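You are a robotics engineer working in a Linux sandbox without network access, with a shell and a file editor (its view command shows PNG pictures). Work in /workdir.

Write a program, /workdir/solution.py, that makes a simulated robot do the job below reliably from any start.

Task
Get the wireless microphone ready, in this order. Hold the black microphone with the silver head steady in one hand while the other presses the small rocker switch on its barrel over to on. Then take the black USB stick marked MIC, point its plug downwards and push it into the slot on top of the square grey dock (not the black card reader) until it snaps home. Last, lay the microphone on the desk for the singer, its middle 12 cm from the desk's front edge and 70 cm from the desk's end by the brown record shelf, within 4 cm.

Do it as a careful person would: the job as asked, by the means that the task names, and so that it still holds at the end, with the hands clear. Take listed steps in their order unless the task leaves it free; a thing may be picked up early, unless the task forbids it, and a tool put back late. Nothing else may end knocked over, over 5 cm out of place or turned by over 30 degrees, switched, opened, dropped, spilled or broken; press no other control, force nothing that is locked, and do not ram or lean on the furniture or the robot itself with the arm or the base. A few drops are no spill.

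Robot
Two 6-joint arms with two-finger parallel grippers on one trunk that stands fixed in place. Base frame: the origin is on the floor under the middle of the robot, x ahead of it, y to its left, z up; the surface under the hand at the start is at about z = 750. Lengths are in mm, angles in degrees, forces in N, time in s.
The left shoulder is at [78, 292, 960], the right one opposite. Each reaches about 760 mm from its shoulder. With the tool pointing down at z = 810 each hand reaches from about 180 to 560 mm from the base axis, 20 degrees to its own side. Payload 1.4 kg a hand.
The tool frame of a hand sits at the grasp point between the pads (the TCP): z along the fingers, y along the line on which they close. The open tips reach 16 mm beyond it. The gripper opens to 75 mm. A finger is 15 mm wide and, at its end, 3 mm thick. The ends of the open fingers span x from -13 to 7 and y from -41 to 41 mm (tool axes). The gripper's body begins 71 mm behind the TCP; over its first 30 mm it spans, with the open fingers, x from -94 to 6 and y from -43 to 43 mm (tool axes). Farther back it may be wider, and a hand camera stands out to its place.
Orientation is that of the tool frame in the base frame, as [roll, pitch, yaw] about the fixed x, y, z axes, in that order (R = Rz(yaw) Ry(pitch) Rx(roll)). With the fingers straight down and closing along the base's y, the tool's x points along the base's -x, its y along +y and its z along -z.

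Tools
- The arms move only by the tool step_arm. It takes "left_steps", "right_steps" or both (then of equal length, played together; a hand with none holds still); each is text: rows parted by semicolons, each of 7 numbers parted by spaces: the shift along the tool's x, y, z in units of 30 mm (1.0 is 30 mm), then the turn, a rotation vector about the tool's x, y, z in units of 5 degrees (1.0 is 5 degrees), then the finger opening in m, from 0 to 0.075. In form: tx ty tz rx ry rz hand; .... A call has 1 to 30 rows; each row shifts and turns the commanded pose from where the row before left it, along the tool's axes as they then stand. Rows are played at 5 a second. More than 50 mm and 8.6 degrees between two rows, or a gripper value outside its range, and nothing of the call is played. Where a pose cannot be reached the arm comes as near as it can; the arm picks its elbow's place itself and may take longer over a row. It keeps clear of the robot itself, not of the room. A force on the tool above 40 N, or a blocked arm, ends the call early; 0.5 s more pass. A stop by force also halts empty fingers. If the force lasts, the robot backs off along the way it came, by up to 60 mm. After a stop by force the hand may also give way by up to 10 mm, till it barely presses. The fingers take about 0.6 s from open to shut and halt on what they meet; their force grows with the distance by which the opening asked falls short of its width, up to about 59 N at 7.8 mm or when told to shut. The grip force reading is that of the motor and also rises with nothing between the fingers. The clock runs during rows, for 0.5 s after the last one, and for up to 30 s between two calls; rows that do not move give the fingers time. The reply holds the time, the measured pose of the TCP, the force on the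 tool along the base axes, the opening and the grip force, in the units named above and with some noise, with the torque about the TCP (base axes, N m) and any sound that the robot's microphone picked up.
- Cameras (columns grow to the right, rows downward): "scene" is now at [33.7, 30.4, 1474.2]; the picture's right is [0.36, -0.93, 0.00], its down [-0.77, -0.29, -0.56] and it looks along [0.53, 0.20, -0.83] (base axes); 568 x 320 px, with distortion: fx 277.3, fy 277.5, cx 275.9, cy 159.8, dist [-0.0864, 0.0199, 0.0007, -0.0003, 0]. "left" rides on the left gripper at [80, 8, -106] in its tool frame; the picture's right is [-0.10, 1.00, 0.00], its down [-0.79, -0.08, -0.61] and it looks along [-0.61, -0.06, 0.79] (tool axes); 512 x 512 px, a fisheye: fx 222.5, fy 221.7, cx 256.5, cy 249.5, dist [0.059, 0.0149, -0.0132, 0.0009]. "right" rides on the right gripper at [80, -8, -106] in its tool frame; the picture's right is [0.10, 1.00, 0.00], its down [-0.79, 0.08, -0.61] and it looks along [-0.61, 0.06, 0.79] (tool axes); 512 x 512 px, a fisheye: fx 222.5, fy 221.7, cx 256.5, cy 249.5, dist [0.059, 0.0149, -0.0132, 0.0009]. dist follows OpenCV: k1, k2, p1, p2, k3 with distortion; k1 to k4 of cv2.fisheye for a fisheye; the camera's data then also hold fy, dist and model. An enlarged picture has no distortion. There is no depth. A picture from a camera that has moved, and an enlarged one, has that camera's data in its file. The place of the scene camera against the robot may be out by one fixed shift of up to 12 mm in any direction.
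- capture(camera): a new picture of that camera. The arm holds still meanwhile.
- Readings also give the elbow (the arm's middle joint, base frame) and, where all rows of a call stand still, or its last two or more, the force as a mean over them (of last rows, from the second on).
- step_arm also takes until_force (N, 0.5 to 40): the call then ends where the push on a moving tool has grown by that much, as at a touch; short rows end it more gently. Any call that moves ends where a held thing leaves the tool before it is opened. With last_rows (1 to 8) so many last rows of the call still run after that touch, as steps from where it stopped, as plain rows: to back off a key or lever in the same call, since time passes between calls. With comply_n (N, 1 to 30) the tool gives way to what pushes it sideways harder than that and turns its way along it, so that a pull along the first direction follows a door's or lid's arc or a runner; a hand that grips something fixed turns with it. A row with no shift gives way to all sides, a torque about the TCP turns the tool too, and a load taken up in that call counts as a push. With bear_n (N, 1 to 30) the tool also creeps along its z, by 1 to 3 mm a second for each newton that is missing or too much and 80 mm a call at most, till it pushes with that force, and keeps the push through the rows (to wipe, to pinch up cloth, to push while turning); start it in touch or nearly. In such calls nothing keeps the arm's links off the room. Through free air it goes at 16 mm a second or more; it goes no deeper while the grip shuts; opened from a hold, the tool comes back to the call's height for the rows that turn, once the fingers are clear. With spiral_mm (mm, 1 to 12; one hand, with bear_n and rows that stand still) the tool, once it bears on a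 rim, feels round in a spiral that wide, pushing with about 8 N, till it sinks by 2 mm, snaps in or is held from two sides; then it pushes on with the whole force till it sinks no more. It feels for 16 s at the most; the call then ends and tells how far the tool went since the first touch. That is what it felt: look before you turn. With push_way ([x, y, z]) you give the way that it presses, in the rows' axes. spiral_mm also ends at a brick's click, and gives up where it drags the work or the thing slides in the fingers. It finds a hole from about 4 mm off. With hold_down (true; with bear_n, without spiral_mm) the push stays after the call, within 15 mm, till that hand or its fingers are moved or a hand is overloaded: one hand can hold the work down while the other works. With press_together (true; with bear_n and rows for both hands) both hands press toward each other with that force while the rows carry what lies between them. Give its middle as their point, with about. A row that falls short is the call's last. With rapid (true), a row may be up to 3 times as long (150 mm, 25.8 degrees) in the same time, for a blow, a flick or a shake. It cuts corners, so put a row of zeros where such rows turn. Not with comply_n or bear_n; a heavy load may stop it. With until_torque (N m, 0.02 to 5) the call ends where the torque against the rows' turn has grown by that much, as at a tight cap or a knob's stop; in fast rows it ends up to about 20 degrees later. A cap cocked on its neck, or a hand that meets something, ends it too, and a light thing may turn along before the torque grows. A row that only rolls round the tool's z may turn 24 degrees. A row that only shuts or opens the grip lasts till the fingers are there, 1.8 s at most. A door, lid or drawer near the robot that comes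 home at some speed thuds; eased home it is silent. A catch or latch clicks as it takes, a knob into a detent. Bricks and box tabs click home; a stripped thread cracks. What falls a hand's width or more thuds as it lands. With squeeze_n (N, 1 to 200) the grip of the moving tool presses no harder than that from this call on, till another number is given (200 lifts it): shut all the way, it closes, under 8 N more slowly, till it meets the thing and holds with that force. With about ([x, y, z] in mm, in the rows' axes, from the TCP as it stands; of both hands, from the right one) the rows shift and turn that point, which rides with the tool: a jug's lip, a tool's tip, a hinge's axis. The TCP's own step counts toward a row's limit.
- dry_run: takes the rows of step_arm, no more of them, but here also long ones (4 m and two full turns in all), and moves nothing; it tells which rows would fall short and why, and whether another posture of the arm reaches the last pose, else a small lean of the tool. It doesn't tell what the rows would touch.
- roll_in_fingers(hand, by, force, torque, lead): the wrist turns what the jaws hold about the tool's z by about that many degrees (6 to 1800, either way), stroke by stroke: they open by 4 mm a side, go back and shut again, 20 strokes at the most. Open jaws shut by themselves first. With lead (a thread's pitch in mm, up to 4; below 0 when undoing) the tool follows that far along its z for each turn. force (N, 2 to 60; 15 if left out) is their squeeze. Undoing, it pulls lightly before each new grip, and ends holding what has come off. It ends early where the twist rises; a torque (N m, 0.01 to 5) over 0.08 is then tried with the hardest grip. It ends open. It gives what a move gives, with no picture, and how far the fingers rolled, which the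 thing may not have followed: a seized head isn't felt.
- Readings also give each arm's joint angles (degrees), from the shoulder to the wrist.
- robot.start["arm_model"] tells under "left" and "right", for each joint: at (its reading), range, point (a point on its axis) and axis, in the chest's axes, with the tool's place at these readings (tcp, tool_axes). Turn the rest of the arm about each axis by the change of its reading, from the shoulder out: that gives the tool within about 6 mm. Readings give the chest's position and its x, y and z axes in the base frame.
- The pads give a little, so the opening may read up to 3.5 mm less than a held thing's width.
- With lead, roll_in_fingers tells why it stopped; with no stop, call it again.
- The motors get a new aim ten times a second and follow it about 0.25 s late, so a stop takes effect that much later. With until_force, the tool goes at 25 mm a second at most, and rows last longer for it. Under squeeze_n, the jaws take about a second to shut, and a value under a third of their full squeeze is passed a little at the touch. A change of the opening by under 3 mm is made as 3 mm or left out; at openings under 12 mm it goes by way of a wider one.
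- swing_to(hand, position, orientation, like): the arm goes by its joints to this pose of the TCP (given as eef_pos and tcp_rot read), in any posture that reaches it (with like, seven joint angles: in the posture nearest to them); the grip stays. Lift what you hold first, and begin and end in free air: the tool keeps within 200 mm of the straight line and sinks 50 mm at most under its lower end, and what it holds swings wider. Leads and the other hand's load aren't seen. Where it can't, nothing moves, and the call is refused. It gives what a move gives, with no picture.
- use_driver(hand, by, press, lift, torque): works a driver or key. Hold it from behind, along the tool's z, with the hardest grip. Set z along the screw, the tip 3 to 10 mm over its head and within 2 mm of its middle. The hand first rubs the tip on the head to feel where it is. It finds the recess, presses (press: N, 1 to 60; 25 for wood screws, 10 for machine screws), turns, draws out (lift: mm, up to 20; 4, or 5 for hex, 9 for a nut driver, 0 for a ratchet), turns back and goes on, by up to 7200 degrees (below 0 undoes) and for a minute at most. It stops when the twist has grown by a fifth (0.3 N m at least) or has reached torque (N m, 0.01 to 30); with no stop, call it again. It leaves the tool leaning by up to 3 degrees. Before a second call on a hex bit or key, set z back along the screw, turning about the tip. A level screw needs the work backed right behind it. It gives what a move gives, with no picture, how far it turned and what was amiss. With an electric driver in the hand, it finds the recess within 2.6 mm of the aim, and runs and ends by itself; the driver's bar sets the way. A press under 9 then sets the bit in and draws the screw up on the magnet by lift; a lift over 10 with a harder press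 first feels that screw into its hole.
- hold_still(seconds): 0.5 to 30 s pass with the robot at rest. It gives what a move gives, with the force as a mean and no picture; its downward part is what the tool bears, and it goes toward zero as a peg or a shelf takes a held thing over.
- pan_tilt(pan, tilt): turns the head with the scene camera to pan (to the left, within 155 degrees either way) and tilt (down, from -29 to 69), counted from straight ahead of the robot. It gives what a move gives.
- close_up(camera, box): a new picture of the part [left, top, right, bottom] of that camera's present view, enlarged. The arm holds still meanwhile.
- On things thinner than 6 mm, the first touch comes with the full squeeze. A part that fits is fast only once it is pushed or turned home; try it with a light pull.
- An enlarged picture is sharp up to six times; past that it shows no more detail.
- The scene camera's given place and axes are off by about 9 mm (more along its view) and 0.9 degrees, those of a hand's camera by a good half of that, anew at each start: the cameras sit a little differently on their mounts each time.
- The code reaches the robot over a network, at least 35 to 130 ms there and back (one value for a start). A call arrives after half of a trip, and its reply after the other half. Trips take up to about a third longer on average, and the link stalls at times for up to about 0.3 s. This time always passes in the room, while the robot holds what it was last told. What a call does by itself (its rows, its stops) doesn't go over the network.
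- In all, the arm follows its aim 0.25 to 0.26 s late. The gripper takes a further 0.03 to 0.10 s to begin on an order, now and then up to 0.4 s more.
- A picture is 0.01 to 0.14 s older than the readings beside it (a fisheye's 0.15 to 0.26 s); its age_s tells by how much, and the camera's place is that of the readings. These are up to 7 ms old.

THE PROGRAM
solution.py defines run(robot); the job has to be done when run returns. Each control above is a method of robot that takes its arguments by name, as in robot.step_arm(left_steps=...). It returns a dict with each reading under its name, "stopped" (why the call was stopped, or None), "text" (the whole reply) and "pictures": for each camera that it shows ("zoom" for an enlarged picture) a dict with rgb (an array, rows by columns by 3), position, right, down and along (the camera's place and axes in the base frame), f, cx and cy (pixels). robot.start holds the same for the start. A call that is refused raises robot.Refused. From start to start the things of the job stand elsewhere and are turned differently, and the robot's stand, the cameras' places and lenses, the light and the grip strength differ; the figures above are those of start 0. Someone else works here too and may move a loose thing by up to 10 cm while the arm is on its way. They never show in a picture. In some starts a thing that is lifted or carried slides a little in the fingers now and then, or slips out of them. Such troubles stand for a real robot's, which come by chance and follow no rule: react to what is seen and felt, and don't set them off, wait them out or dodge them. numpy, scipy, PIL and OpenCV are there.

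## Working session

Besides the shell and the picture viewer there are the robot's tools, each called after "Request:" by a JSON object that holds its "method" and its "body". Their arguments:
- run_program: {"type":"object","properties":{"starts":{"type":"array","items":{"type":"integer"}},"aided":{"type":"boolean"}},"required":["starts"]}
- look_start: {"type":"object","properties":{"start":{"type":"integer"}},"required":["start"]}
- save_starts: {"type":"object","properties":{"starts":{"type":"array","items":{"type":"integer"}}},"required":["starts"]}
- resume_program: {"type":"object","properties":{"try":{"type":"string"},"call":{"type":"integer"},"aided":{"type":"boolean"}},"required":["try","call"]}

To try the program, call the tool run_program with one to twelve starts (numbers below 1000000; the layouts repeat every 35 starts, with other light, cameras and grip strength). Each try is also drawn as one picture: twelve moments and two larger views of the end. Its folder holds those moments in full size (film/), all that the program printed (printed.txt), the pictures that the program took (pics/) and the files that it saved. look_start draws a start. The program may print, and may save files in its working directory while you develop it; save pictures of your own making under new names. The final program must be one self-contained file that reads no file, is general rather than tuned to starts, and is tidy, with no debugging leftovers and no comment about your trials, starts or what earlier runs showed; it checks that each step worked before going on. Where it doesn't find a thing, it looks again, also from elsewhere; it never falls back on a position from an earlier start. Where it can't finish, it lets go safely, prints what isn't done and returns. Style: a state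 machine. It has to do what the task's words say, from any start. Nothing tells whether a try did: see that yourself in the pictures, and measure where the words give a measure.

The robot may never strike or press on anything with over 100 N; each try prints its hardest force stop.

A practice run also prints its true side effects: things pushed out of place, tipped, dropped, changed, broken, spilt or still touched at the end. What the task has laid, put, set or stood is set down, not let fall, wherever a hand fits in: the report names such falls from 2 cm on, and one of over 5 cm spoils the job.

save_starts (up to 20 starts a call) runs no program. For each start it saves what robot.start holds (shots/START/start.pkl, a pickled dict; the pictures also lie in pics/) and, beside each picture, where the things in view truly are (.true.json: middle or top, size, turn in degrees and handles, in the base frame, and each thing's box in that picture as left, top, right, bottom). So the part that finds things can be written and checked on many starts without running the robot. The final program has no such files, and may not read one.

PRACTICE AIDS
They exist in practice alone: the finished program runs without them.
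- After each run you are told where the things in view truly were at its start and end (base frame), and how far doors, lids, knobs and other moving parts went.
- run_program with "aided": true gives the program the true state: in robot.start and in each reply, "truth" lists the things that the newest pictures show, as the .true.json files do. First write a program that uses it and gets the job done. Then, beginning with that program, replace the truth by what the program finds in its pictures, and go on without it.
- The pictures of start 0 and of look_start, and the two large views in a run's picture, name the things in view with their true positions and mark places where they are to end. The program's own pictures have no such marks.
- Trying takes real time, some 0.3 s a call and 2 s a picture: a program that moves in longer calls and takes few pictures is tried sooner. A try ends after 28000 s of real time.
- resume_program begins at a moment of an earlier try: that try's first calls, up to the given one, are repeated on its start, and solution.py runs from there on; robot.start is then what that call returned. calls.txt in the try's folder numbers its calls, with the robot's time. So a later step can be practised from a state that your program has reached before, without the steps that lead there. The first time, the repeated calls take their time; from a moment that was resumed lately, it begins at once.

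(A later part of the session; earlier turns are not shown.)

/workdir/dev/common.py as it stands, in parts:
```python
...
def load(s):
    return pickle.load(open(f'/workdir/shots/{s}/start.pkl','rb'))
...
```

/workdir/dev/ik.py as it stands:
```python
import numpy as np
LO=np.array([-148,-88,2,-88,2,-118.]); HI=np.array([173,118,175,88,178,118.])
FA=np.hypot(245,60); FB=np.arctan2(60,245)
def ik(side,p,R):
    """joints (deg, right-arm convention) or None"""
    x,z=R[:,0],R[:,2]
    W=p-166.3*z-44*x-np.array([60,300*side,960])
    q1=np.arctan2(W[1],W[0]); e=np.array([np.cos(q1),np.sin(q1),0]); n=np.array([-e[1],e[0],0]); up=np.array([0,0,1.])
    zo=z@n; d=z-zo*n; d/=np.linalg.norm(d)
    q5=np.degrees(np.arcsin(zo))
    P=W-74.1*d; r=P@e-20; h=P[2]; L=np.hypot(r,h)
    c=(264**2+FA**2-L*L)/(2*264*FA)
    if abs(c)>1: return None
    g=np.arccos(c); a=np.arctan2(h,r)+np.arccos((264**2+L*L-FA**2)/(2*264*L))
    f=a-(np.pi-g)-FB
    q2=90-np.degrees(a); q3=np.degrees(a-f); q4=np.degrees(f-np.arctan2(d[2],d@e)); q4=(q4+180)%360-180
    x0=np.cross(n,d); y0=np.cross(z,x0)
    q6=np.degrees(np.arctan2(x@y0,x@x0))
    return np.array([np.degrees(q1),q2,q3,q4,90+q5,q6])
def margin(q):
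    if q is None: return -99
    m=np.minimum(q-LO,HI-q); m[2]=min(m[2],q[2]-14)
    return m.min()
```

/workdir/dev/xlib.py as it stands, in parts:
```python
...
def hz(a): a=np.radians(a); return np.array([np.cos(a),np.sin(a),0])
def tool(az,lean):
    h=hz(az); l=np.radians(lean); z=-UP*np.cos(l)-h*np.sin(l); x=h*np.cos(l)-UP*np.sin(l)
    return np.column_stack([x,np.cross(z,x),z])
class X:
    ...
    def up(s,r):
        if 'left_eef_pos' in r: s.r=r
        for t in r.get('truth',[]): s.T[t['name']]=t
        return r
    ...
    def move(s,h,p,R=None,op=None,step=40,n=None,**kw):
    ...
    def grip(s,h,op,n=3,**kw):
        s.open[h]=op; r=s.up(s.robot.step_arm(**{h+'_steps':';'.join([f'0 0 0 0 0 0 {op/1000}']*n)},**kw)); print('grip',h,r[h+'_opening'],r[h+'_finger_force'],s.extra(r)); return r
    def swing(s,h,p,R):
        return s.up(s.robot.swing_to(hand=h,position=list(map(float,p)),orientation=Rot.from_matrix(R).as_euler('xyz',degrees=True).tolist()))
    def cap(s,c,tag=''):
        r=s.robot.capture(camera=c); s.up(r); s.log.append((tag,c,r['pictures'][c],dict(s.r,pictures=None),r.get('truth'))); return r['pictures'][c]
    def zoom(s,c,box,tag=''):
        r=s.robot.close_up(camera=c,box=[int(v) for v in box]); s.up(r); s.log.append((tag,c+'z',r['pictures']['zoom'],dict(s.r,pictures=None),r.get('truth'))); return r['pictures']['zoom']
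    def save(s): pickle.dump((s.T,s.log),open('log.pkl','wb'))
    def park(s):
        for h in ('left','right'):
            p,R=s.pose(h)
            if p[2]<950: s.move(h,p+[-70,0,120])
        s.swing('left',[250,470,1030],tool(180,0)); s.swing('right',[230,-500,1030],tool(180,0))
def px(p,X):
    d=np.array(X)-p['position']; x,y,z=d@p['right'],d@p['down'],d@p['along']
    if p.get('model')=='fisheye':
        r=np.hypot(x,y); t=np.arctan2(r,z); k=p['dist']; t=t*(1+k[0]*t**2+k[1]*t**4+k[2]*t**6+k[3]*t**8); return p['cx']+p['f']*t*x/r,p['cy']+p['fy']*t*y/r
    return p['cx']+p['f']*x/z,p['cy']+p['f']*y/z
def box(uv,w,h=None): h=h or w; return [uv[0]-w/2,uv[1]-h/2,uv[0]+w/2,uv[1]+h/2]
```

View /workdir/dev/v.png

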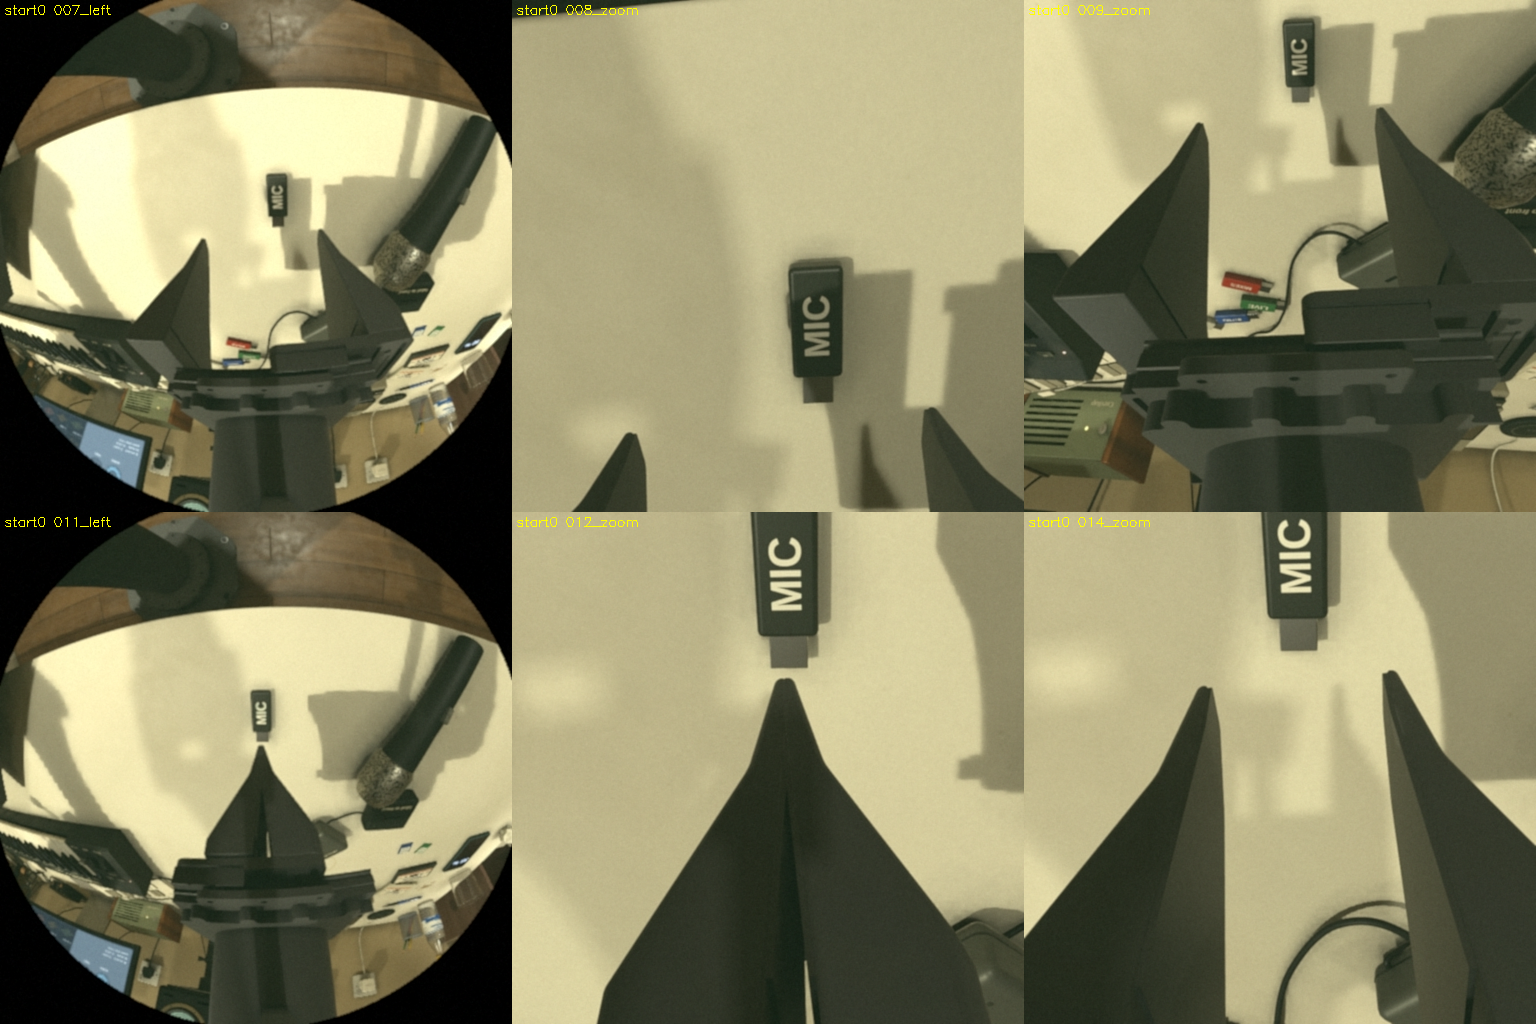

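```bash
cd /workdir; cat > dev/e2.py <<'E'
def run(robot):
    x=X(robot); x.park(); x.up(robot.pan_tilt(pan=0,tilt=54))
    m=np.array(x.T['wireless microphone']['centre'])
    p=x.cap('scene'); C=p['position']
    # side view: tool y along the line of sight
    for k,(P,sgn) in enumerate([([470,-60,930],1)]):
        P=np.array(P,float); y=P-C; y/=np.linalg.norm(y); z=np.array([0.3,1,-0.3]); z-=y*(z@y); z/=np.linalg.norm(z)
        for sg in (1,-1):
            R=np.column_stack([np.cross(sg*y,z),sg*y,z])
            try: x.swing('right',P,R)
            except robot.Refused as e: print(e); continue
            x.grip('right',0,n=5); x.zoom('scene',box(px(p,P-60*z),200,112),'side'); x.zoom('scene',box(px(p,P-20*z),95,53),'side'); break
        xx=-y
        for sg in (1,-1):
            R=np.column_stack([sg*xx,np.cross(z,sg*xx),z])
            try: x.swing('right',P,R)
            except robot.Refused as e: print(e); continue
            x.grip('right',20,n=5); x.zoom('scene',box(px(p,P-60*z),200,112),'front'); x.grip('right',75,n=5); x.zoom('scene',box(px(p,P-60*z),200,112),'front'); break
    d=np.array(x.T['usb dock']['centre'])
    x.swing('right',d+[0,0,90],tool(182,40)); x.grip('right',20,n=5)
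    p=x.cap('right','dock'); x.zoom('right',box(px(p,d),170),'dock')
    x.swing('right',[230,-500,1030],tool(180,0))
    sw=np.array(x.T['microphone switch']['centre'])
    x.swing('left',m+hz(110)*70+[0,0,70],tool(110,25)); x.grip('left',75,n=5)
    p=x.cap('left','mic'); x.zoom('left',box(px(p,sw),90),'sw')
    x.save()
E
cat dev/xlib.py dev/e2.py > solution.py
```

```text
(no output)
```

Request:
{"method": "run_program", "body": {"starts": [0], "aided": true}}

```text
start 0: the program ran to its end; ended at 23 s after 25 calls; force stops 0; side effects: none; picture: runs/007_start0/film.png
truly, at the start (base frame, mm): wireless microphone middle [557.0, 137.0, 772.0], turned -135.0 degrees; microphone switch middle [552.0, 159.0, 787.0], turned to -10.0 degrees (shut -10.0, open 10.0); usb dock middle [638.0, -63.0, 766.0], turned 92.0 degrees; desk front top [173.0, -315.0, 750.0], turned -135.0 degrees; pitch wheel middle [417.0, -368.0, 790.0], turned to -0.0 degrees (shut -40.0, open 40.0); modulation wheel middle [396.0, -389.0, 790.0], turned to -0.0 degrees (shut 0.0, open 80.0); volume slider middle [374.0, -412.0, 813.0], slid to 22.0 (shut 0.0, open 44.0); octave down button middle [461.0, -409.0, 807.0], slid to -0.0 (shut 0.0, open 2.0); octave up button middle [440.0, -431.0, 807.0], slid to -0.0 (shut 0.0, open 2.0); first octave c key middle [358.0, -442.0, 799.0], turned to -0.0 degrees (shut 0.0, open 3.0); midi keyboard power switch middle [418.0, -454.0, 808.0], turned to 10.0 degrees (shut -10.0, open 10.0); first octave d key middle [341.0, -462.0, 799.0], turned to -0.0 degrees (shut 0.0, open 3.0); first octave c sharp key middle [373.0, -473.0, 804.0], turned to -0.0 degrees (shut 0.0, open 3.0); first octave e key middle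 [322.0, -480.0, 799.0], turned to -0.0 degrees (shut 0.0, open 3.0); first octave d sharp key middle [353.0, -494.0, 804.0], turned to -0.0 degrees (shut 0.0, open 3.0); first octave f key middle [307.0, -493.0, 799.0], turned to -0.0 degrees (shut 0.0, open 3.0)
truly, at the end (base frame, mm): wireless microphone middle [557.0, 137.0, 772.0], turned -135.0 degrees; microphone switch middle [552.0, 159.0, 787.0], turned to -10.0 degrees (shut -10.0, open 10.0); usb dock middle [638.0, -63.0, 766.0], turned 92.0 degrees; desk front top [173.0, -315.0, 750.0], turned -135.0 degrees; card reader middle [658.0, 50.0, 763.0], turned -136.0 degrees; microphone receiver middle [445.0, 21.0, 754.0], turned -135.0 degrees; first octave b key middle [254.0, -548.0, 799.0], turned to -0.0 degrees (shut 0.0, open 3.0); first octave a key middle [273.0, -531.0, 799.0], turned to -0.0 degrees (shut 0.0, open 3.0); second octave c key middle [242.0, -563.0, 799.0], turned to -0.0 degrees (shut 0.0, open 3.0); first octave g key middle [291.0, -512.0, 799.0], turned to -0.0 degrees (shut 0.0, open 3.0); first octave a sharp key middle [286.0, -564.0, 804.0], turned to -0.0 degrees (shut 0.0, open 3.0); first octave g sharp key middle [305.0, -544.0, 804.0], turned to -0.0 degrees (shut 0.0, open 3.0); second octave d key middle [224.0, -583.0, 799.0], turned to -0.0 degrees (shut 0.0, open 3.0); first octave f key middle [307.0, -493.0, 799.0], turned to -0.0 degrees (shut 0.0, open 3.0); second octave c sharp key middle [257.0, -594.0, 804.0], turned to -0.0 degrees (shut 0.0, open 3.0); first octave f sharp key middle [324.0, -524.0, 804.0], turned to -0.0 degrees (shut 0.0, open 3.0)
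truly, parts that move: microphone switch turns from -10 (shut) to 10 (open) degrees: -10 at the start, -10 to -10 on the way, -10 at the end; pitch wheel turns from -40 (shut) to 40 (open) degrees: -0 at the start, -0 to -0 on the way, -0 at the end; modulation wheel turns from 0 (shut) to 80 (open) degrees: -0 at the start, -0 to -0 on the way, -0 at the end; volume slider slides from 0 (shut) to 44 (open) mm: 22 at the start, 22 to 22 on the way, 22 at the end; octave down button slides from 0 (shut) to 2 (open) mm: -0 at the start, -0 to -0 on the way, -0 at the end; octave up button slides from 0 (shut) to 2 (open) mm: -0 at the start, -0 to -0 on the way, -0 at the end; first octave c key turns from 0 (shut) to 3 (open) degrees: -0 at the start, -0 to -0 on the way, -0 at the end; midi keyboard power switch turns from -10 (shut) to 10 (open) degrees: 10 at the start, 10 to 10 on the way, 10 at the end
it found no way there; nothing moved
grip right 0.0 39.6 ['left_mean force: [-1.62, -1.92, -2.22]', 'right_mean force: [-1.45, -0.26, 1.93]']
it found no way there; nothing moved
grip right 20.0 0.1 ['left_mean force: [-1.86, -1.76, -2.27]', 'right_mean force: [3.21, 0.26, -2.44]']
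grip right 75.0 0.1 ['left_mean force: [-1.46, -1.87, -1.92]', 'right_mean force: [2.44, 0.06, -2.76]']
grip right 20.0 0.0 ['left_mean force: [-1.38, -1.77, -2.05]', 'right_mean force: [-7.07, -3.72, -0.27]']
grip left 75.0 0.1 ['left_mean force: [-5.66, 0.15, -0.55]', 'right_mean force: [2.18, -1.61, 0.61]']
```

```bash
cd /workdir; python3 - <<'E'
import sys; sys.path.insert(0,'dev')
from xlib import *; import cv2
T,log=pickle.load(open('runs/007_start0/log.pkl','rb'))
ims=[]
for tag,c,p,r,tr in log[1:]:
    im=np.ascontiguousarray(p['rgb'][:,:,::-1])
    if c=='scenez':
        P=np.array(r['right_eef_pos']); R=Rot.from_euler('xyz',r['right_tcp_rot'],degrees=True).as_matrix()
        print(tag,P,R.T@(P-p['position']),p['f'])
        im=(255*(im/255.)**0.6).astype(np.uint8)
        k=0 if tag=='side' else 1
        for a in range(-100,101,20):
            for z in range(-180,21,20):
                v=np.zeros(3); v[k]=a; v[2]=z; u=px(p,P+R@v); cv2.circle(im,(int(u[0]),int(u[1])),3 if a==0 and z==0 else 1,(0,0,255),-1)
    ims.append(im)
cv2.imwrite('dev/v.png',cv2.resize(np.vstack([np.hstack([cv2.resize(i,(568,320)) for i in ims[k:k+2]]) for k in (0,2)]),None,fx=1.3,fy=1.3,interpolation=cv2.INTER_CUBIC))
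cv2.imwrite('dev/v2.png',np.vstack([np.hstack(ims[4:6]),np.hstack(ims[6:8])]))
E
```

```text
side [471.  -59.6 934.6] [   2.9 -694.2    0. ] 768.9
side [471.  -59.6 934.6] [   2.9 -694.2    0. ] 1645.4
front [470.4 -61.6 925.1] [701.4  -6.4  -1.7] 768.9
front [470.4 -61.2 926.2] [700.6  -3.4  -1.1] 768.9
```

View /workdir/dev/v.png

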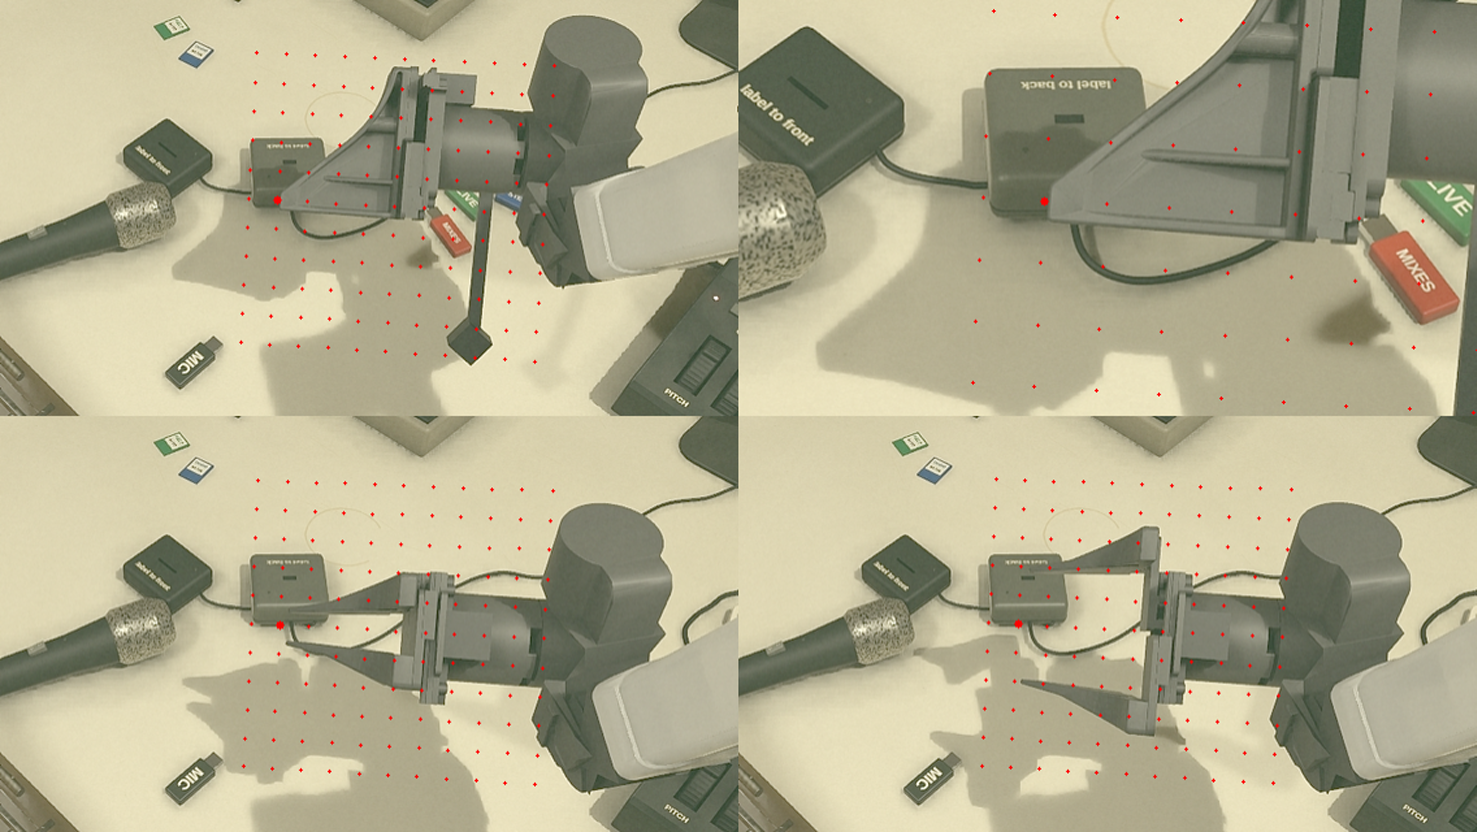

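View /workdir/dev/v2.png

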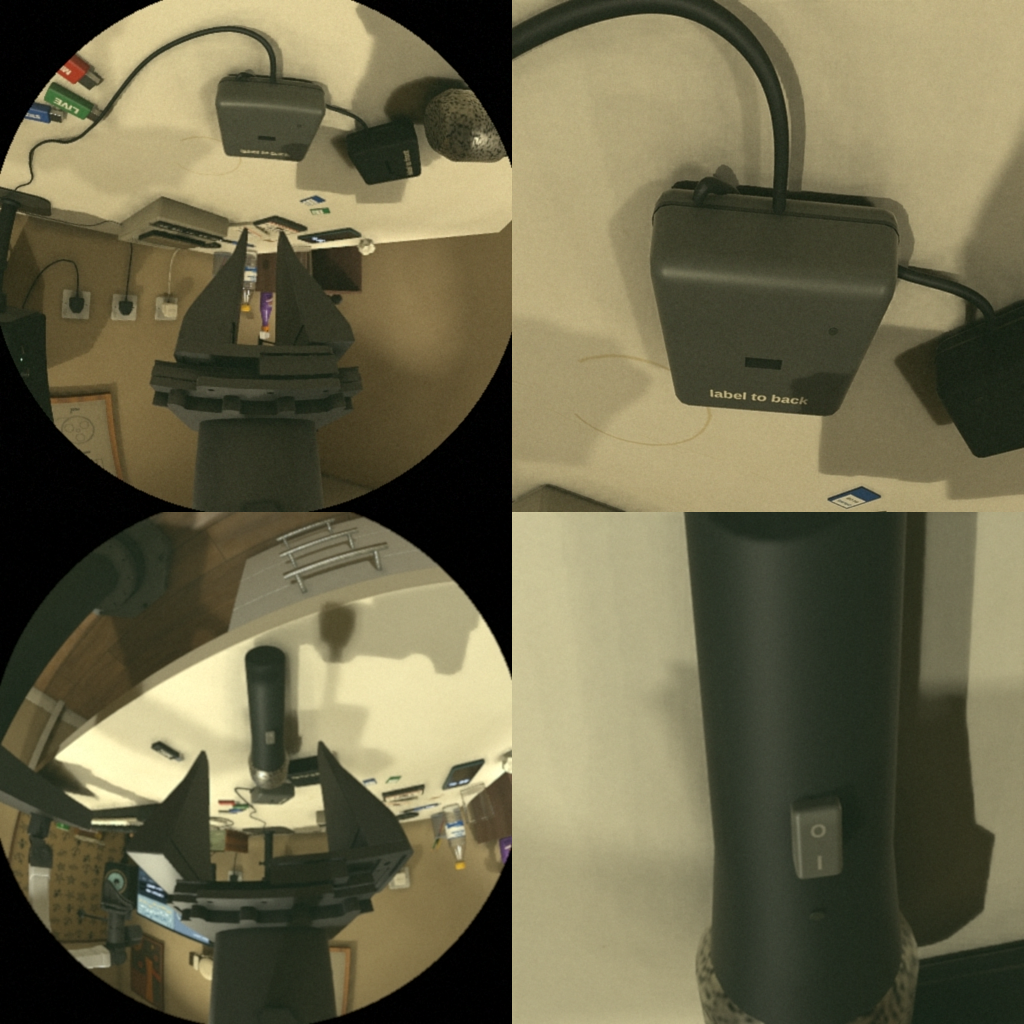

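```bash
cd /workdir
cat runs/006_start0/pics/012_zoom.json; echo; cat runs/006_start0/pics/011_left.json; echo; cat runs/006_start0/pics/008_zoom.json; echo
cat > dev/vis.py <<'E'
import cv2
import numpy as np
from scipy.spatial.transform import Rotation

UP = np.array([0.0, 0.0, 1.0])


def unit(v):
    return v / np.linalg.norm(v, axis=-1, keepdims=True)


def heading(degrees):
    return np.array([np.cos(np.radians(degrees)), np.sin(np.radians(degrees)), 0.0])


class Pose:
    """A rigid transform: place p (mm) and axes R (columns)."""

    def __init__(self, p=(0, 0, 0), R=np.eye(3)):
        self.p, self.R = np.array(p, float), np.array(R, float)

    def __matmul__(self, other):
        if isinstance(other, Pose):
            return Pose(self.p + self.R @ other.p, self.R @ other.R)
        return np.asarray(other, float) @ self.R.T + self.p

    def inv(self):
        return Pose(-self.R.T @ self.p, self.R.T)

    def moved(self, shift, turn=(0, 0, 0)):
        """Shifted, and turned about its own origin (base axes; mm, degrees)."""
        return Pose(self.p + shift, Rotation.from_rotvec(turn, degrees=True).as_matrix() @ self.R)

    def way_to(self, other):
        """The shift and turn that lead to the other pose."""
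        return other.p - self.p, Rotation.from_matrix(other.R @ self.R.T).as_rotvec(degrees=True)


class View:
    """A picture with its camera."""

    def __init__(self, picture, offset=0.0):
        self.rgb = picture["rgb"]
        self.eye = np.asarray(picture["position"], float) + offset
        self.axes = np.array([picture["right"], picture["down"], picture["along"]], float)
        self.focal = np.array([picture["f"], picture.get("fy", picture["f"])])
        self.centre = np.array([picture["cx"], picture["cy"]])
        self.model, self.dist = picture.get("model"), picture.get("dist")
        self.grey = self.rgb.astype(np.float32).mean(axis=2)
        self.level = cv2.GaussianBlur(np.sqrt(self.grey + 4), (0, 0), 0.8)

    def project(self, points):
        q = (np.asarray(points, float) - self.eye) @ self.axes.T
        r = np.maximum(np.hypot(q[..., 0], q[..., 1]), 1e-9)
        if self.model == "fisheye":
            t = np.arctan2(r, q[..., 2])
            bent = t * np.polyval([*self.dist[::-1], 1], t * t)
        else:
            bent = r / np.maximum(q[..., 2], 1e-3)
            if self.model:
                bent = bent * np.polyval([self.dist[1], self.dist[0], 1], bent * bent)
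        return q[..., :2] * (bent / r)[..., None] * self.focal + self.centre

    def sample(self, image, uv):
        uv = np.asarray(uv, np.float32)
        flat = uv.reshape(-1, uv.shape[-2], 2)
        out = cv2.remap(image, flat[..., 0], flat[..., 1], cv2.INTER_LINEAR, borderMode=cv2.BORDER_REPLICATE)
        return out.reshape(uv.shape[:-1] + image.shape[2:])

    def shows(self, uv, margin=2):
        size = np.array(self.grey.shape[::-1])
        return np.all((uv >= margin) & (uv <= size - 1 - margin), axis=-1)

    def pixels_per_mm(self, point):
        return self.focal[0] / np.linalg.norm(point - self.eye)


def rounded_box(low, high, radius=0.0):
    """Points whose hull is a box with rounded edges."""
    low, high = np.array(low, float), np.array(high, float)
    a, b = np.meshgrid(np.radians(np.linspace(0, 90, 5)), np.radians(np.linspace(0, 90, 5)))
    octant = np.stack([np.cos(a) * np.cos(b), np.sin(a) * np.cos(b), np.sin(b)], -1).reshape(-1, 3)
    signs = np.array([[x, y, z] for x in (-1, 1) for y in (-1, 1) for z in (-1, 1)])
    reach = (high - low) / 2 - radius + radius * octant
    return np.unique(((low + high) / 2 + signs[:, None] * reach).reshape(-1, 3), axis=0)


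def inside(uv, polygon, margin=0.0):
    """Which pixels lie in a convex polygon that has been widened by the margin."""
    side = unit(np.roll(polygon, -1, 0) - polygon)
    gap = uv[:, None] - polygon
    return np.all(gap[..., 0] * side[:, 1] - gap[..., 1] * side[:, 0] < margin, axis=1)


def hull(view, points):
    uv = view.project(points)
    order = cv2.convexHull(uv.astype(np.float32), returnPoints=False)[:, 0]
    return order, uv[order]


def trace(points, uv, spacing):
    """Even samples along a closed line, with their outward normals in the picture."""
    points, uv = np.vstack([points, points[:1]]), np.vstack([uv, uv[:1]])
    step = np.diff(uv, axis=0)
    length = np.hypot(*step.T) + 1e-9
    run = np.concatenate([[0], np.cumsum(length)])
    at = np.arange(spacing / 2, run[-1], spacing)
    k = np.searchsorted(run, at) - 1
    part = ((at - run[k]) / length[k])[:, None]
    sense = np.sign(np.sum(uv[:-1, 0] * uv[1:, 1] - uv[1:, 0] * uv[:-1, 1]))
    normal = sense * step[k, ::-1] * [1, -1] / length[k, None]
    return points[k] * (1 - part) + points[k + 1] * part, normal


class Shape:
    """Convex solids and printed marks. Each has a tone: +1 darker than its surround, -1 lighter, 0 either."""

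    def __init__(self, solids, marks=()):
        self.solids, self.marks = solids, marks

    def edges(self, view, pose, spacing, covers=()):
        hulls = [hull(view, pose @ points) for points, _ in self.solids]
        found = []
        for i, ((points, tone), (order, uv)) in enumerate(zip(self.solids, hulls)):
            X, normal = trace(points[order], uv, spacing)
            at = view.project(pose @ X)
            free = np.ones(len(X), bool)
            for j, (_, other) in enumerate(hulls):
                if j != i:
                    free &= ~inside(at, other, 1.0)
            found.append((X[free], normal[free], np.full(free.sum(), tone), np.full(free.sum(), i)))
        for i, (line, facing, tone) in enumerate(self.marks, len(self.solids)):
            if unit(view.eye - pose @ line[0]) @ pose.R @ facing > 0.15:
                X, normal = trace(line, view.project(pose @ line), spacing)
                found.append((X, normal, np.full(len(X), tone), np.full(len(X), i)))
        X, normal, tone, part = (np.concatenate(column) for column in zip(*found))
        at = view.project(pose @ X)
        free = view.shows(at)
        for cover in covers:
            free &= ~inside(at, hull(view, cover)[1], 4.0)
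        return X[free], normal[free], tone[free], part[free]


def nearest_edges(view, uv, normal, tone, reach):
    """For each sample: how far along its normal the best edge lies, and how strong that is."""
    s = np.arange(-reach - 1.5, reach + 1.6, 0.5)
    profile = view.sample(view.level, uv[:, None] + s[:, None] * normal[:, None])
    slope = (profile[:, 4:] - profile[:, :-4]) / 2
    slope = np.where(tone[:, None] == 0, np.abs(slope), slope * tone[:, None])
    s, left, mid, right = s[3:-3], slope[:, :-2], slope[:, 1:-1], slope[:, 2:]
    merit = np.sqrt(np.maximum(mid, 0)) * np.exp(-0.5 * (s / reach) ** 2) * ((mid >= left) & (mid > right))
    rows, k = np.arange(len(uv)), merit.argmax(axis=1)
    left, mid, right = left[rows, k], mid[rows, k], right[rows, k]
    fine = 0.25 * (left - right) / np.minimum(left - 2 * mid + right, -1e-6)
    return s[k] + np.clip(fine, -0.5, 0.5), np.where(merit[rows, k] > 0, mid, 0)


def refine(view, shape, pose, spread, reaches=(8, 6, 4, 3, 2, 2), covers=(), guess=None, axes=np.eye(3)):
    """Fits the shape's edges to the picture. spread: how far the guess may be off (mm, degrees; along axes)."""
    guess = guess or pose
    prior = np.kron(np.eye(2), axes.T) / np.array(spread, float)[:, None]
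    for reach in reaches:
        X, normal, tone, _ = shape.edges(view, pose, 4.0, covers)
        if len(X) < 12:
            return pose, 0.0
        uv = view.project(pose @ X)
        gap, strength = nearest_edges(view, uv, normal, tone, reach)
        slope = np.column_stack([
            np.sum((view.project(pose.moved(d[:3], d[3:]) @ X) - uv) * normal, axis=1) / 0.01
            for d in 0.01 * np.eye(6)])
        trust = np.clip(strength / 0.4, 0, 1)
        off, step = np.concatenate(guess.way_to(pose)), np.zeros(6)
        for width in (reach, reach / 2, reach / 3, reach / 4):
            weight = trust / (1 + ((gap - slope @ step) / width) ** 2) ** 2 / max(4.0, reach ** 2)
            system = slope.T @ (slope * weight[:, None]) + prior.T @ prior
            step = np.linalg.solve(system, slope.T @ (gap * weight) - prior.T @ prior @ off)
        pose = pose.moved(step[:3], step[3:])
    return pose, float(np.mean(np.clip(strength / 0.2, 0, 1) * (np.abs(gap - slope @ step) < 1.2)))
E
cat > dev/dbg.py <<'E'
import json, glob, pickle, cv2, numpy as np
def pic(path):
    d=json.load(open(path[:-4]+'.json')); d['rgb']=cv2.imread(path)[:,:,::-1].copy(); return d
def draw(view,shape,pose,covers=(),sc=1,im=None,col=(0,0,255),gamma=0.7):
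    if im is None:
        im=(255*(view.rgb[:,:,::-1]/255.)**gamma).astype(np.uint8); im=cv2.resize(im,None,fx=sc,fy=sc,interpolation=cv2.INTER_CUBIC)
    X=shape.edges(view,pose,4.0,covers)[0]
    for u in view.project(pose@X): 
        u=(u+0.5)*sc-0.5; im[int(np.clip(round(u[1]),0,im.shape[0]-1)),int(np.clip(round(u[0]),0,im.shape[1]-1))]=col
    return im
def ortho(view,pose,x0,x1,y0,y1,z,res):
    xs=np.arange(x0,x1,res); ys=np.arange(y1,y0,-res); Xg,Yg=np.meshgrid(xs,ys)
    return view.sample(view.rgb,view.project(pose@np.stack([Xg,Yg,Xg*0+z],-1)))
def tile(ims,cols):
    H=max(i.shape[0] for i in ims); W=max(i.shape[1] for i in ims)
    ims=[cv2.copyMakeBorder(i,0,H-i.shape[0],0,W-i.shape[1],0) for i in ims]
    while len(ims)%cols: ims.append(ims[0]*0)
    return np.vstack([np.hstack(ims[i:i+cols]) for i in range(0,len(ims),cols)])
E
cat > dev/e3.py <<'E'
def run(robot):
    x=X(robot); x.park(); x.up(robot.pan_tilt(pan=0,tilt=54))
    m=np.array(x.T['wireless microphone']['centre']); st=m+[-112,-116,-18]; d=np.array(x.T['usb dock']['centre']); sw=np.array(x.T['microphone switch']['centre'])
    def views(h,target,poses,tag,w):
        for az,lean,cam in poses:
            R=tool(az,lean); P=np.array(target)+cam-R@[80,0,-106]
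            try: x.swing(h,P,R)
            except robot.Refused as e: print(tag,az,lean,e); continue
            x.up(robot.hold_still(seconds=1.0)); p=x.cap(h,tag+'f')
            for ww in w: x.zoom(h,box(px(p,target),ww),tag)
    views('left',st,[(135,0,[0,0,190]),(135,30,hz(135)*60+[0,0,110]),(135,45,hz(135)*130+[0,0,70]),(205,35,hz(205)*100+[0,0,100])],'stick',[130])
    views('left',m,[(150,30,hz(150)*20+[0,0,170]),(180,40,hz(195)*150+[0,0,90])],'mic',[300])
    x.zoom('left',box(px(x.log[-2][2],sw),86),'sw')
    x.swing('left',[250,470,1030],tool(180,0))
    views('right',d,[(200,45,hz(200)*40+[0,0,150]),(182,50,hz(182)*170+[0,0,70]),(230,45,hz(230)*130+[0,0,110])],'dock',[170])
    x.swing('right',[230,-500,1030],tool(180,0))
    # touch the desk to find the tips' true reach
    x.swing('left',st+[-45,-67,60],tool(135,0)); x.grip('left',30,n=4)
    x.cap('left','touchf'); x.zoom('left',box((256,240),240),'touch')
    r=x.move('left',st+[-45,-67,-20],until_force=6); print(x.pose('left')[0],r['left_ft_force'])
    x.up(robot.hold_still(seconds=1.0)); print(x.pose('left')[0],x.r['left_tcp_rot'],x.r['left_ft_force'])
    x.cap('left','touchf'); x.zoom('left',box((256,240),240),'touch'); x.zoom('left',box((256,235),90),'touch')
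    for k in range(4):
        x.move('left',x.pose('left')[0]-[0,0,3],x.pose('left')[1]); print(x.pose('left')[0],x.r['left_tcp_rot'],x.r['left_ft_force'],x.r['left_joint angles'])
    x.move('left',x.pose('left')[0]+[0,0,60])
    x.save()
E
cat dev/xlib.py dev/e3.py > solution.py
```

```text
{"position": [394.2, 82.0, 951.6], "right": [0.7737, 0.6335, 0.0017], "down": [0.4986, -0.6105, 0.6153], "along": [0.3908, -0.4753, -0.7883], "f": 704.7, "cx": 257.8, "cy": 217.8, "age_s": 0.218}
{"position": [394.2, 82.0, 951.6], "right": [0.7737, 0.6335, 0.0017], "down": [0.4986, -0.6105, 0.6153], "along": [0.3908, -0.4753, -0.7883], "f": 222.5, "cx": 256.5, "cy": 249.5, "fy": 221.7, "dist": [0.059, 0.0149, -0.0132, 0.0009], "model": "fisheye", "age_s": 0.238}
{"position": [395.0, 82.0, 952.8], "right": [0.7729, 0.6345, 0.0037], "down": [0.4953, -0.6068, 0.6217], "along": [0.3967, -0.4786, -0.7833], "f": 556.7, "cx": 254.1, "cy": 460.6, "age_s": 0.235}
```

Request:
{"method": "run_program", "body": {"starts": [0], "aided": true}}

```text
start 0: the program ran to its end; ended at 37 s after 48 calls; force stops 0; side effects: none; picture: runs/008_start0/film.png
truly, at the start (base frame, mm): wireless microphone middle [557.0, 137.0, 772.0], turned -135.0 degrees; microphone switch middle [552.0, 159.0, 787.0], turned to -10.0 degrees (shut -10.0, open 10.0); usb dock middle [638.0, -63.0, 766.0], turned 92.0 degrees; desk front top [173.0, -315.0, 750.0], turned -135.0 degrees; pitch wheel middle [417.0, -368.0, 790.0], turned to -0.0 degrees (shut -40.0, open 40.0); modulation wheel middle [396.0, -389.0, 790.0], turned to -0.0 degrees (shut 0.0, open 80.0); volume slider middle [374.0, -412.0, 813.0], slid to 22.0 (shut 0.0, open 44.0); octave down button middle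 [461.0, -409.0, 807.0], slid to -0.0 (shut 0.0, open 2.0); octave up button middle [440.0, -431.0, 807.0], slid to -0.0 (shut 0.0, open 2.0); first octave c key middle [358.0, -442.0, 799.0], turned to -0.0 degrees (shut 0.0, open 3.0); midi keyboard power switch middle [418.0, -454.0, 808.0], turned to 10.0 degrees (shut -10.0, open 10.0); first octave d key middle [341.0, -462.0, 799.0], turned to -0.0 degrees (shut 0.0, open 3.0); first octave c sharp key middle [373.0, -473.0, 804.0], turned to -0.0 degrees (shut 0.0, open 3.0); first octave e key middle [322.0, -480.0, 799.0], turned to -0.0 degrees (shut 0.0, open 3.0); first octave d sharp key middle [353.0, -494.0, 804.0], turned to -0.0 degrees (shut 0.0, open 3.0); first octave f key middle [307.0, -493.0, 799.0], turned to -0.0 degrees (shut 0.0, open 3.0)
truly, at the end (base frame, mm): wireless microphone middle [557.0, 137.0, 772.0], turned -135.0 degrees; usb dock middle [638.0, -63.0, 766.0], turned 92.0 degrees; desk front top [173.0, -315.0, 750.0], turned -135.0 degrees; microphone receiver middle [445.0, 21.0, 754.0], turned -135.0 degrees; reader cord middle [622.0, -37.0, 755.0]; first octave b key middle [254.0, -548.0, 799.0], turned to -0.0 degrees (shut 0.0, open 3.0); first octave a key middle [273.0, -531.0, 799.0], turned to -0.0 degrees (shut 0.0, open 3.0); second octave c key middle [242.0, -563.0, 799.0], turned to -0.0 degrees (shut 0.0, open 3.0); first octave g key middle [291.0, -512.0, 799.0], turned to -0.0 degrees (shut 0.0, open 3.0); first octave a sharp key middle [286.0, -564.0, 804.0], turned to -0.0 degrees (shut 0.0, open 3.0); first octave g sharp key middle [305.0, -544.0, 804.0], turned to -0.0 degrees (shut 0.0, open 3.0); second octave d key middle [224.0, -583.0,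 799.0], turned to -0.0 degrees (shut 0.0, open 3.0); first octave f key middle [307.0, -493.0, 799.0], turned to -0.0 degrees (shut 0.0, open 3.0); second octave c sharp key middle [257.0, -594.0, 804.0], turned to -0.0 degrees (shut 0.0, open 3.0); first octave f sharp key middle [324.0, -524.0, 804.0], turned to -0.0 degrees (shut 0.0, open 3.0); first octave e key middle [322.0, -480.0, 799.0], turned to -0.0 degrees (shut 0.0, open 3.0)
truly, parts that move: microphone switch turns from -10 (shut) to 10 (open) degrees: -10 at the start, -10 to -10 on the way, -10 at the end; pitch wheel turns from -40 (shut) to 40 (open) degrees: -0 at the start, -0 to -0 on the way, -0 at the end; modulation wheel turns from 0 (shut) to 80 (open) degrees: -0 at the start, -0 to -0 on the way, -0 at the end; volume slider slides from 0 (shut) to 44 (open) mm: 22 at the start, 22 to 22 on the way, 22 at the end; octave down button slides from 0 (shut) to 2 (open) mm: -0 at the start, -0 to -0 on the way, -0 at the end; octave up button slides from 0 (shut) to 2 (open) mm: -0 at the start, -0 to -0 on the way, -0 at the end; first octave c key turns from 0 (shut) to 3 (open) degrees: -0 at the start, -0 to -0 on the way, -0 at the end; midi keyboard power switch turns from -10 (shut) to 10 (open) degrees: 10 at the start, 10 to 10 on the way, 10 at the end
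stick 135 0 it found no way there; nothing moved
mic 150 30 it found no way there; nothing moved
dock 200 45 it found no way there; nothing moved
grip left 30.2 0.1 ['left_mean force: [0.13, 0.19, 0.39]', 'right_mean force: [1.46, -0.61, 0.66]']
left ["stopped in row 1 (left hand): the force on the tool changed by as much as was asked; the commanded pose now lies on the row's line, as far along as the tool got"] stopped in row 1 (left hand): the force on the tool changed by as much as was asked; the commanded pose now lies on the row's line, as far along as the tool got
[396.8 -43.6 797.2] [-0.5, 0.6, -0.7]
[396.9 -43.6 797.3] [-179.9, -0.9, 134.8] [0.4, 0.3, -1.3]
[396.5 -42.3 793.2] [-179.9, -1.1, 134.9] [6.5, -6.8, -1.1] [45.4, 76.2, 0.0, 25.3, 79.6, 89.9, 0.3]
[396.9 -42.8 791.5] [-179.9, -0.9, 134.9] [5.9, -6.3, -1.6] [45.4, 76.0, 0.0, 26.2, 78.7, 89.9, 0.3]
[396.8 -42.4 789.8] [-179.9, -0.9, 134.9] [-2.5, 2.3, -0.9] [45.4, 75.8, 0.0, 26.9, 78.2, 89.9, 0.3]
[398.3 -43.4 787.7] [-179.9, -0.5, 134.9] [4.5, -3.6, -1.0] [45.4, 75.9, 0.0, 27.2, 77.5, 89.9, 0.3]
left ['left hand out of reach, approached as far as the arm can: row 2 (row 2: joint 4 at its end (1 is at the shoulder); short by 30.0 mm and 0.0 degrees)'] None
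```

```bash
cd /workdir/dev; python3 - <<'E'
from vis import *; from dbg import *
T,log=pickle.load(open('../runs/008_start0/log.pkl','rb'))
print([(l[0],l[1]) for l in log])
ims=[(255*(l[2]['rgb'][:,:,::-1]/255.)**0.7).astype(np.uint8) for l in log if l[1].endswith('z')]
cv2.imwrite('v.png',tile(ims[:8],4))
E
```

```text
[('stickf', 'left'), ('stick', 'leftz'), ('stickf', 'left'), ('stick', 'leftz'), ('stickf', 'left'), ('stick', 'leftz'), ('micf', 'left'), ('mic', 'leftz'), ('sw', 'leftz'), ('dockf', 'right'), ('dock', 'rightz'), ('dockf', 'right'), ('dock', 'rightz'), ('touchf', 'left'), ('touch', 'leftz'), ('touchf', 'left'), ('touch', 'leftz'), ('touch', 'leftz')]
```

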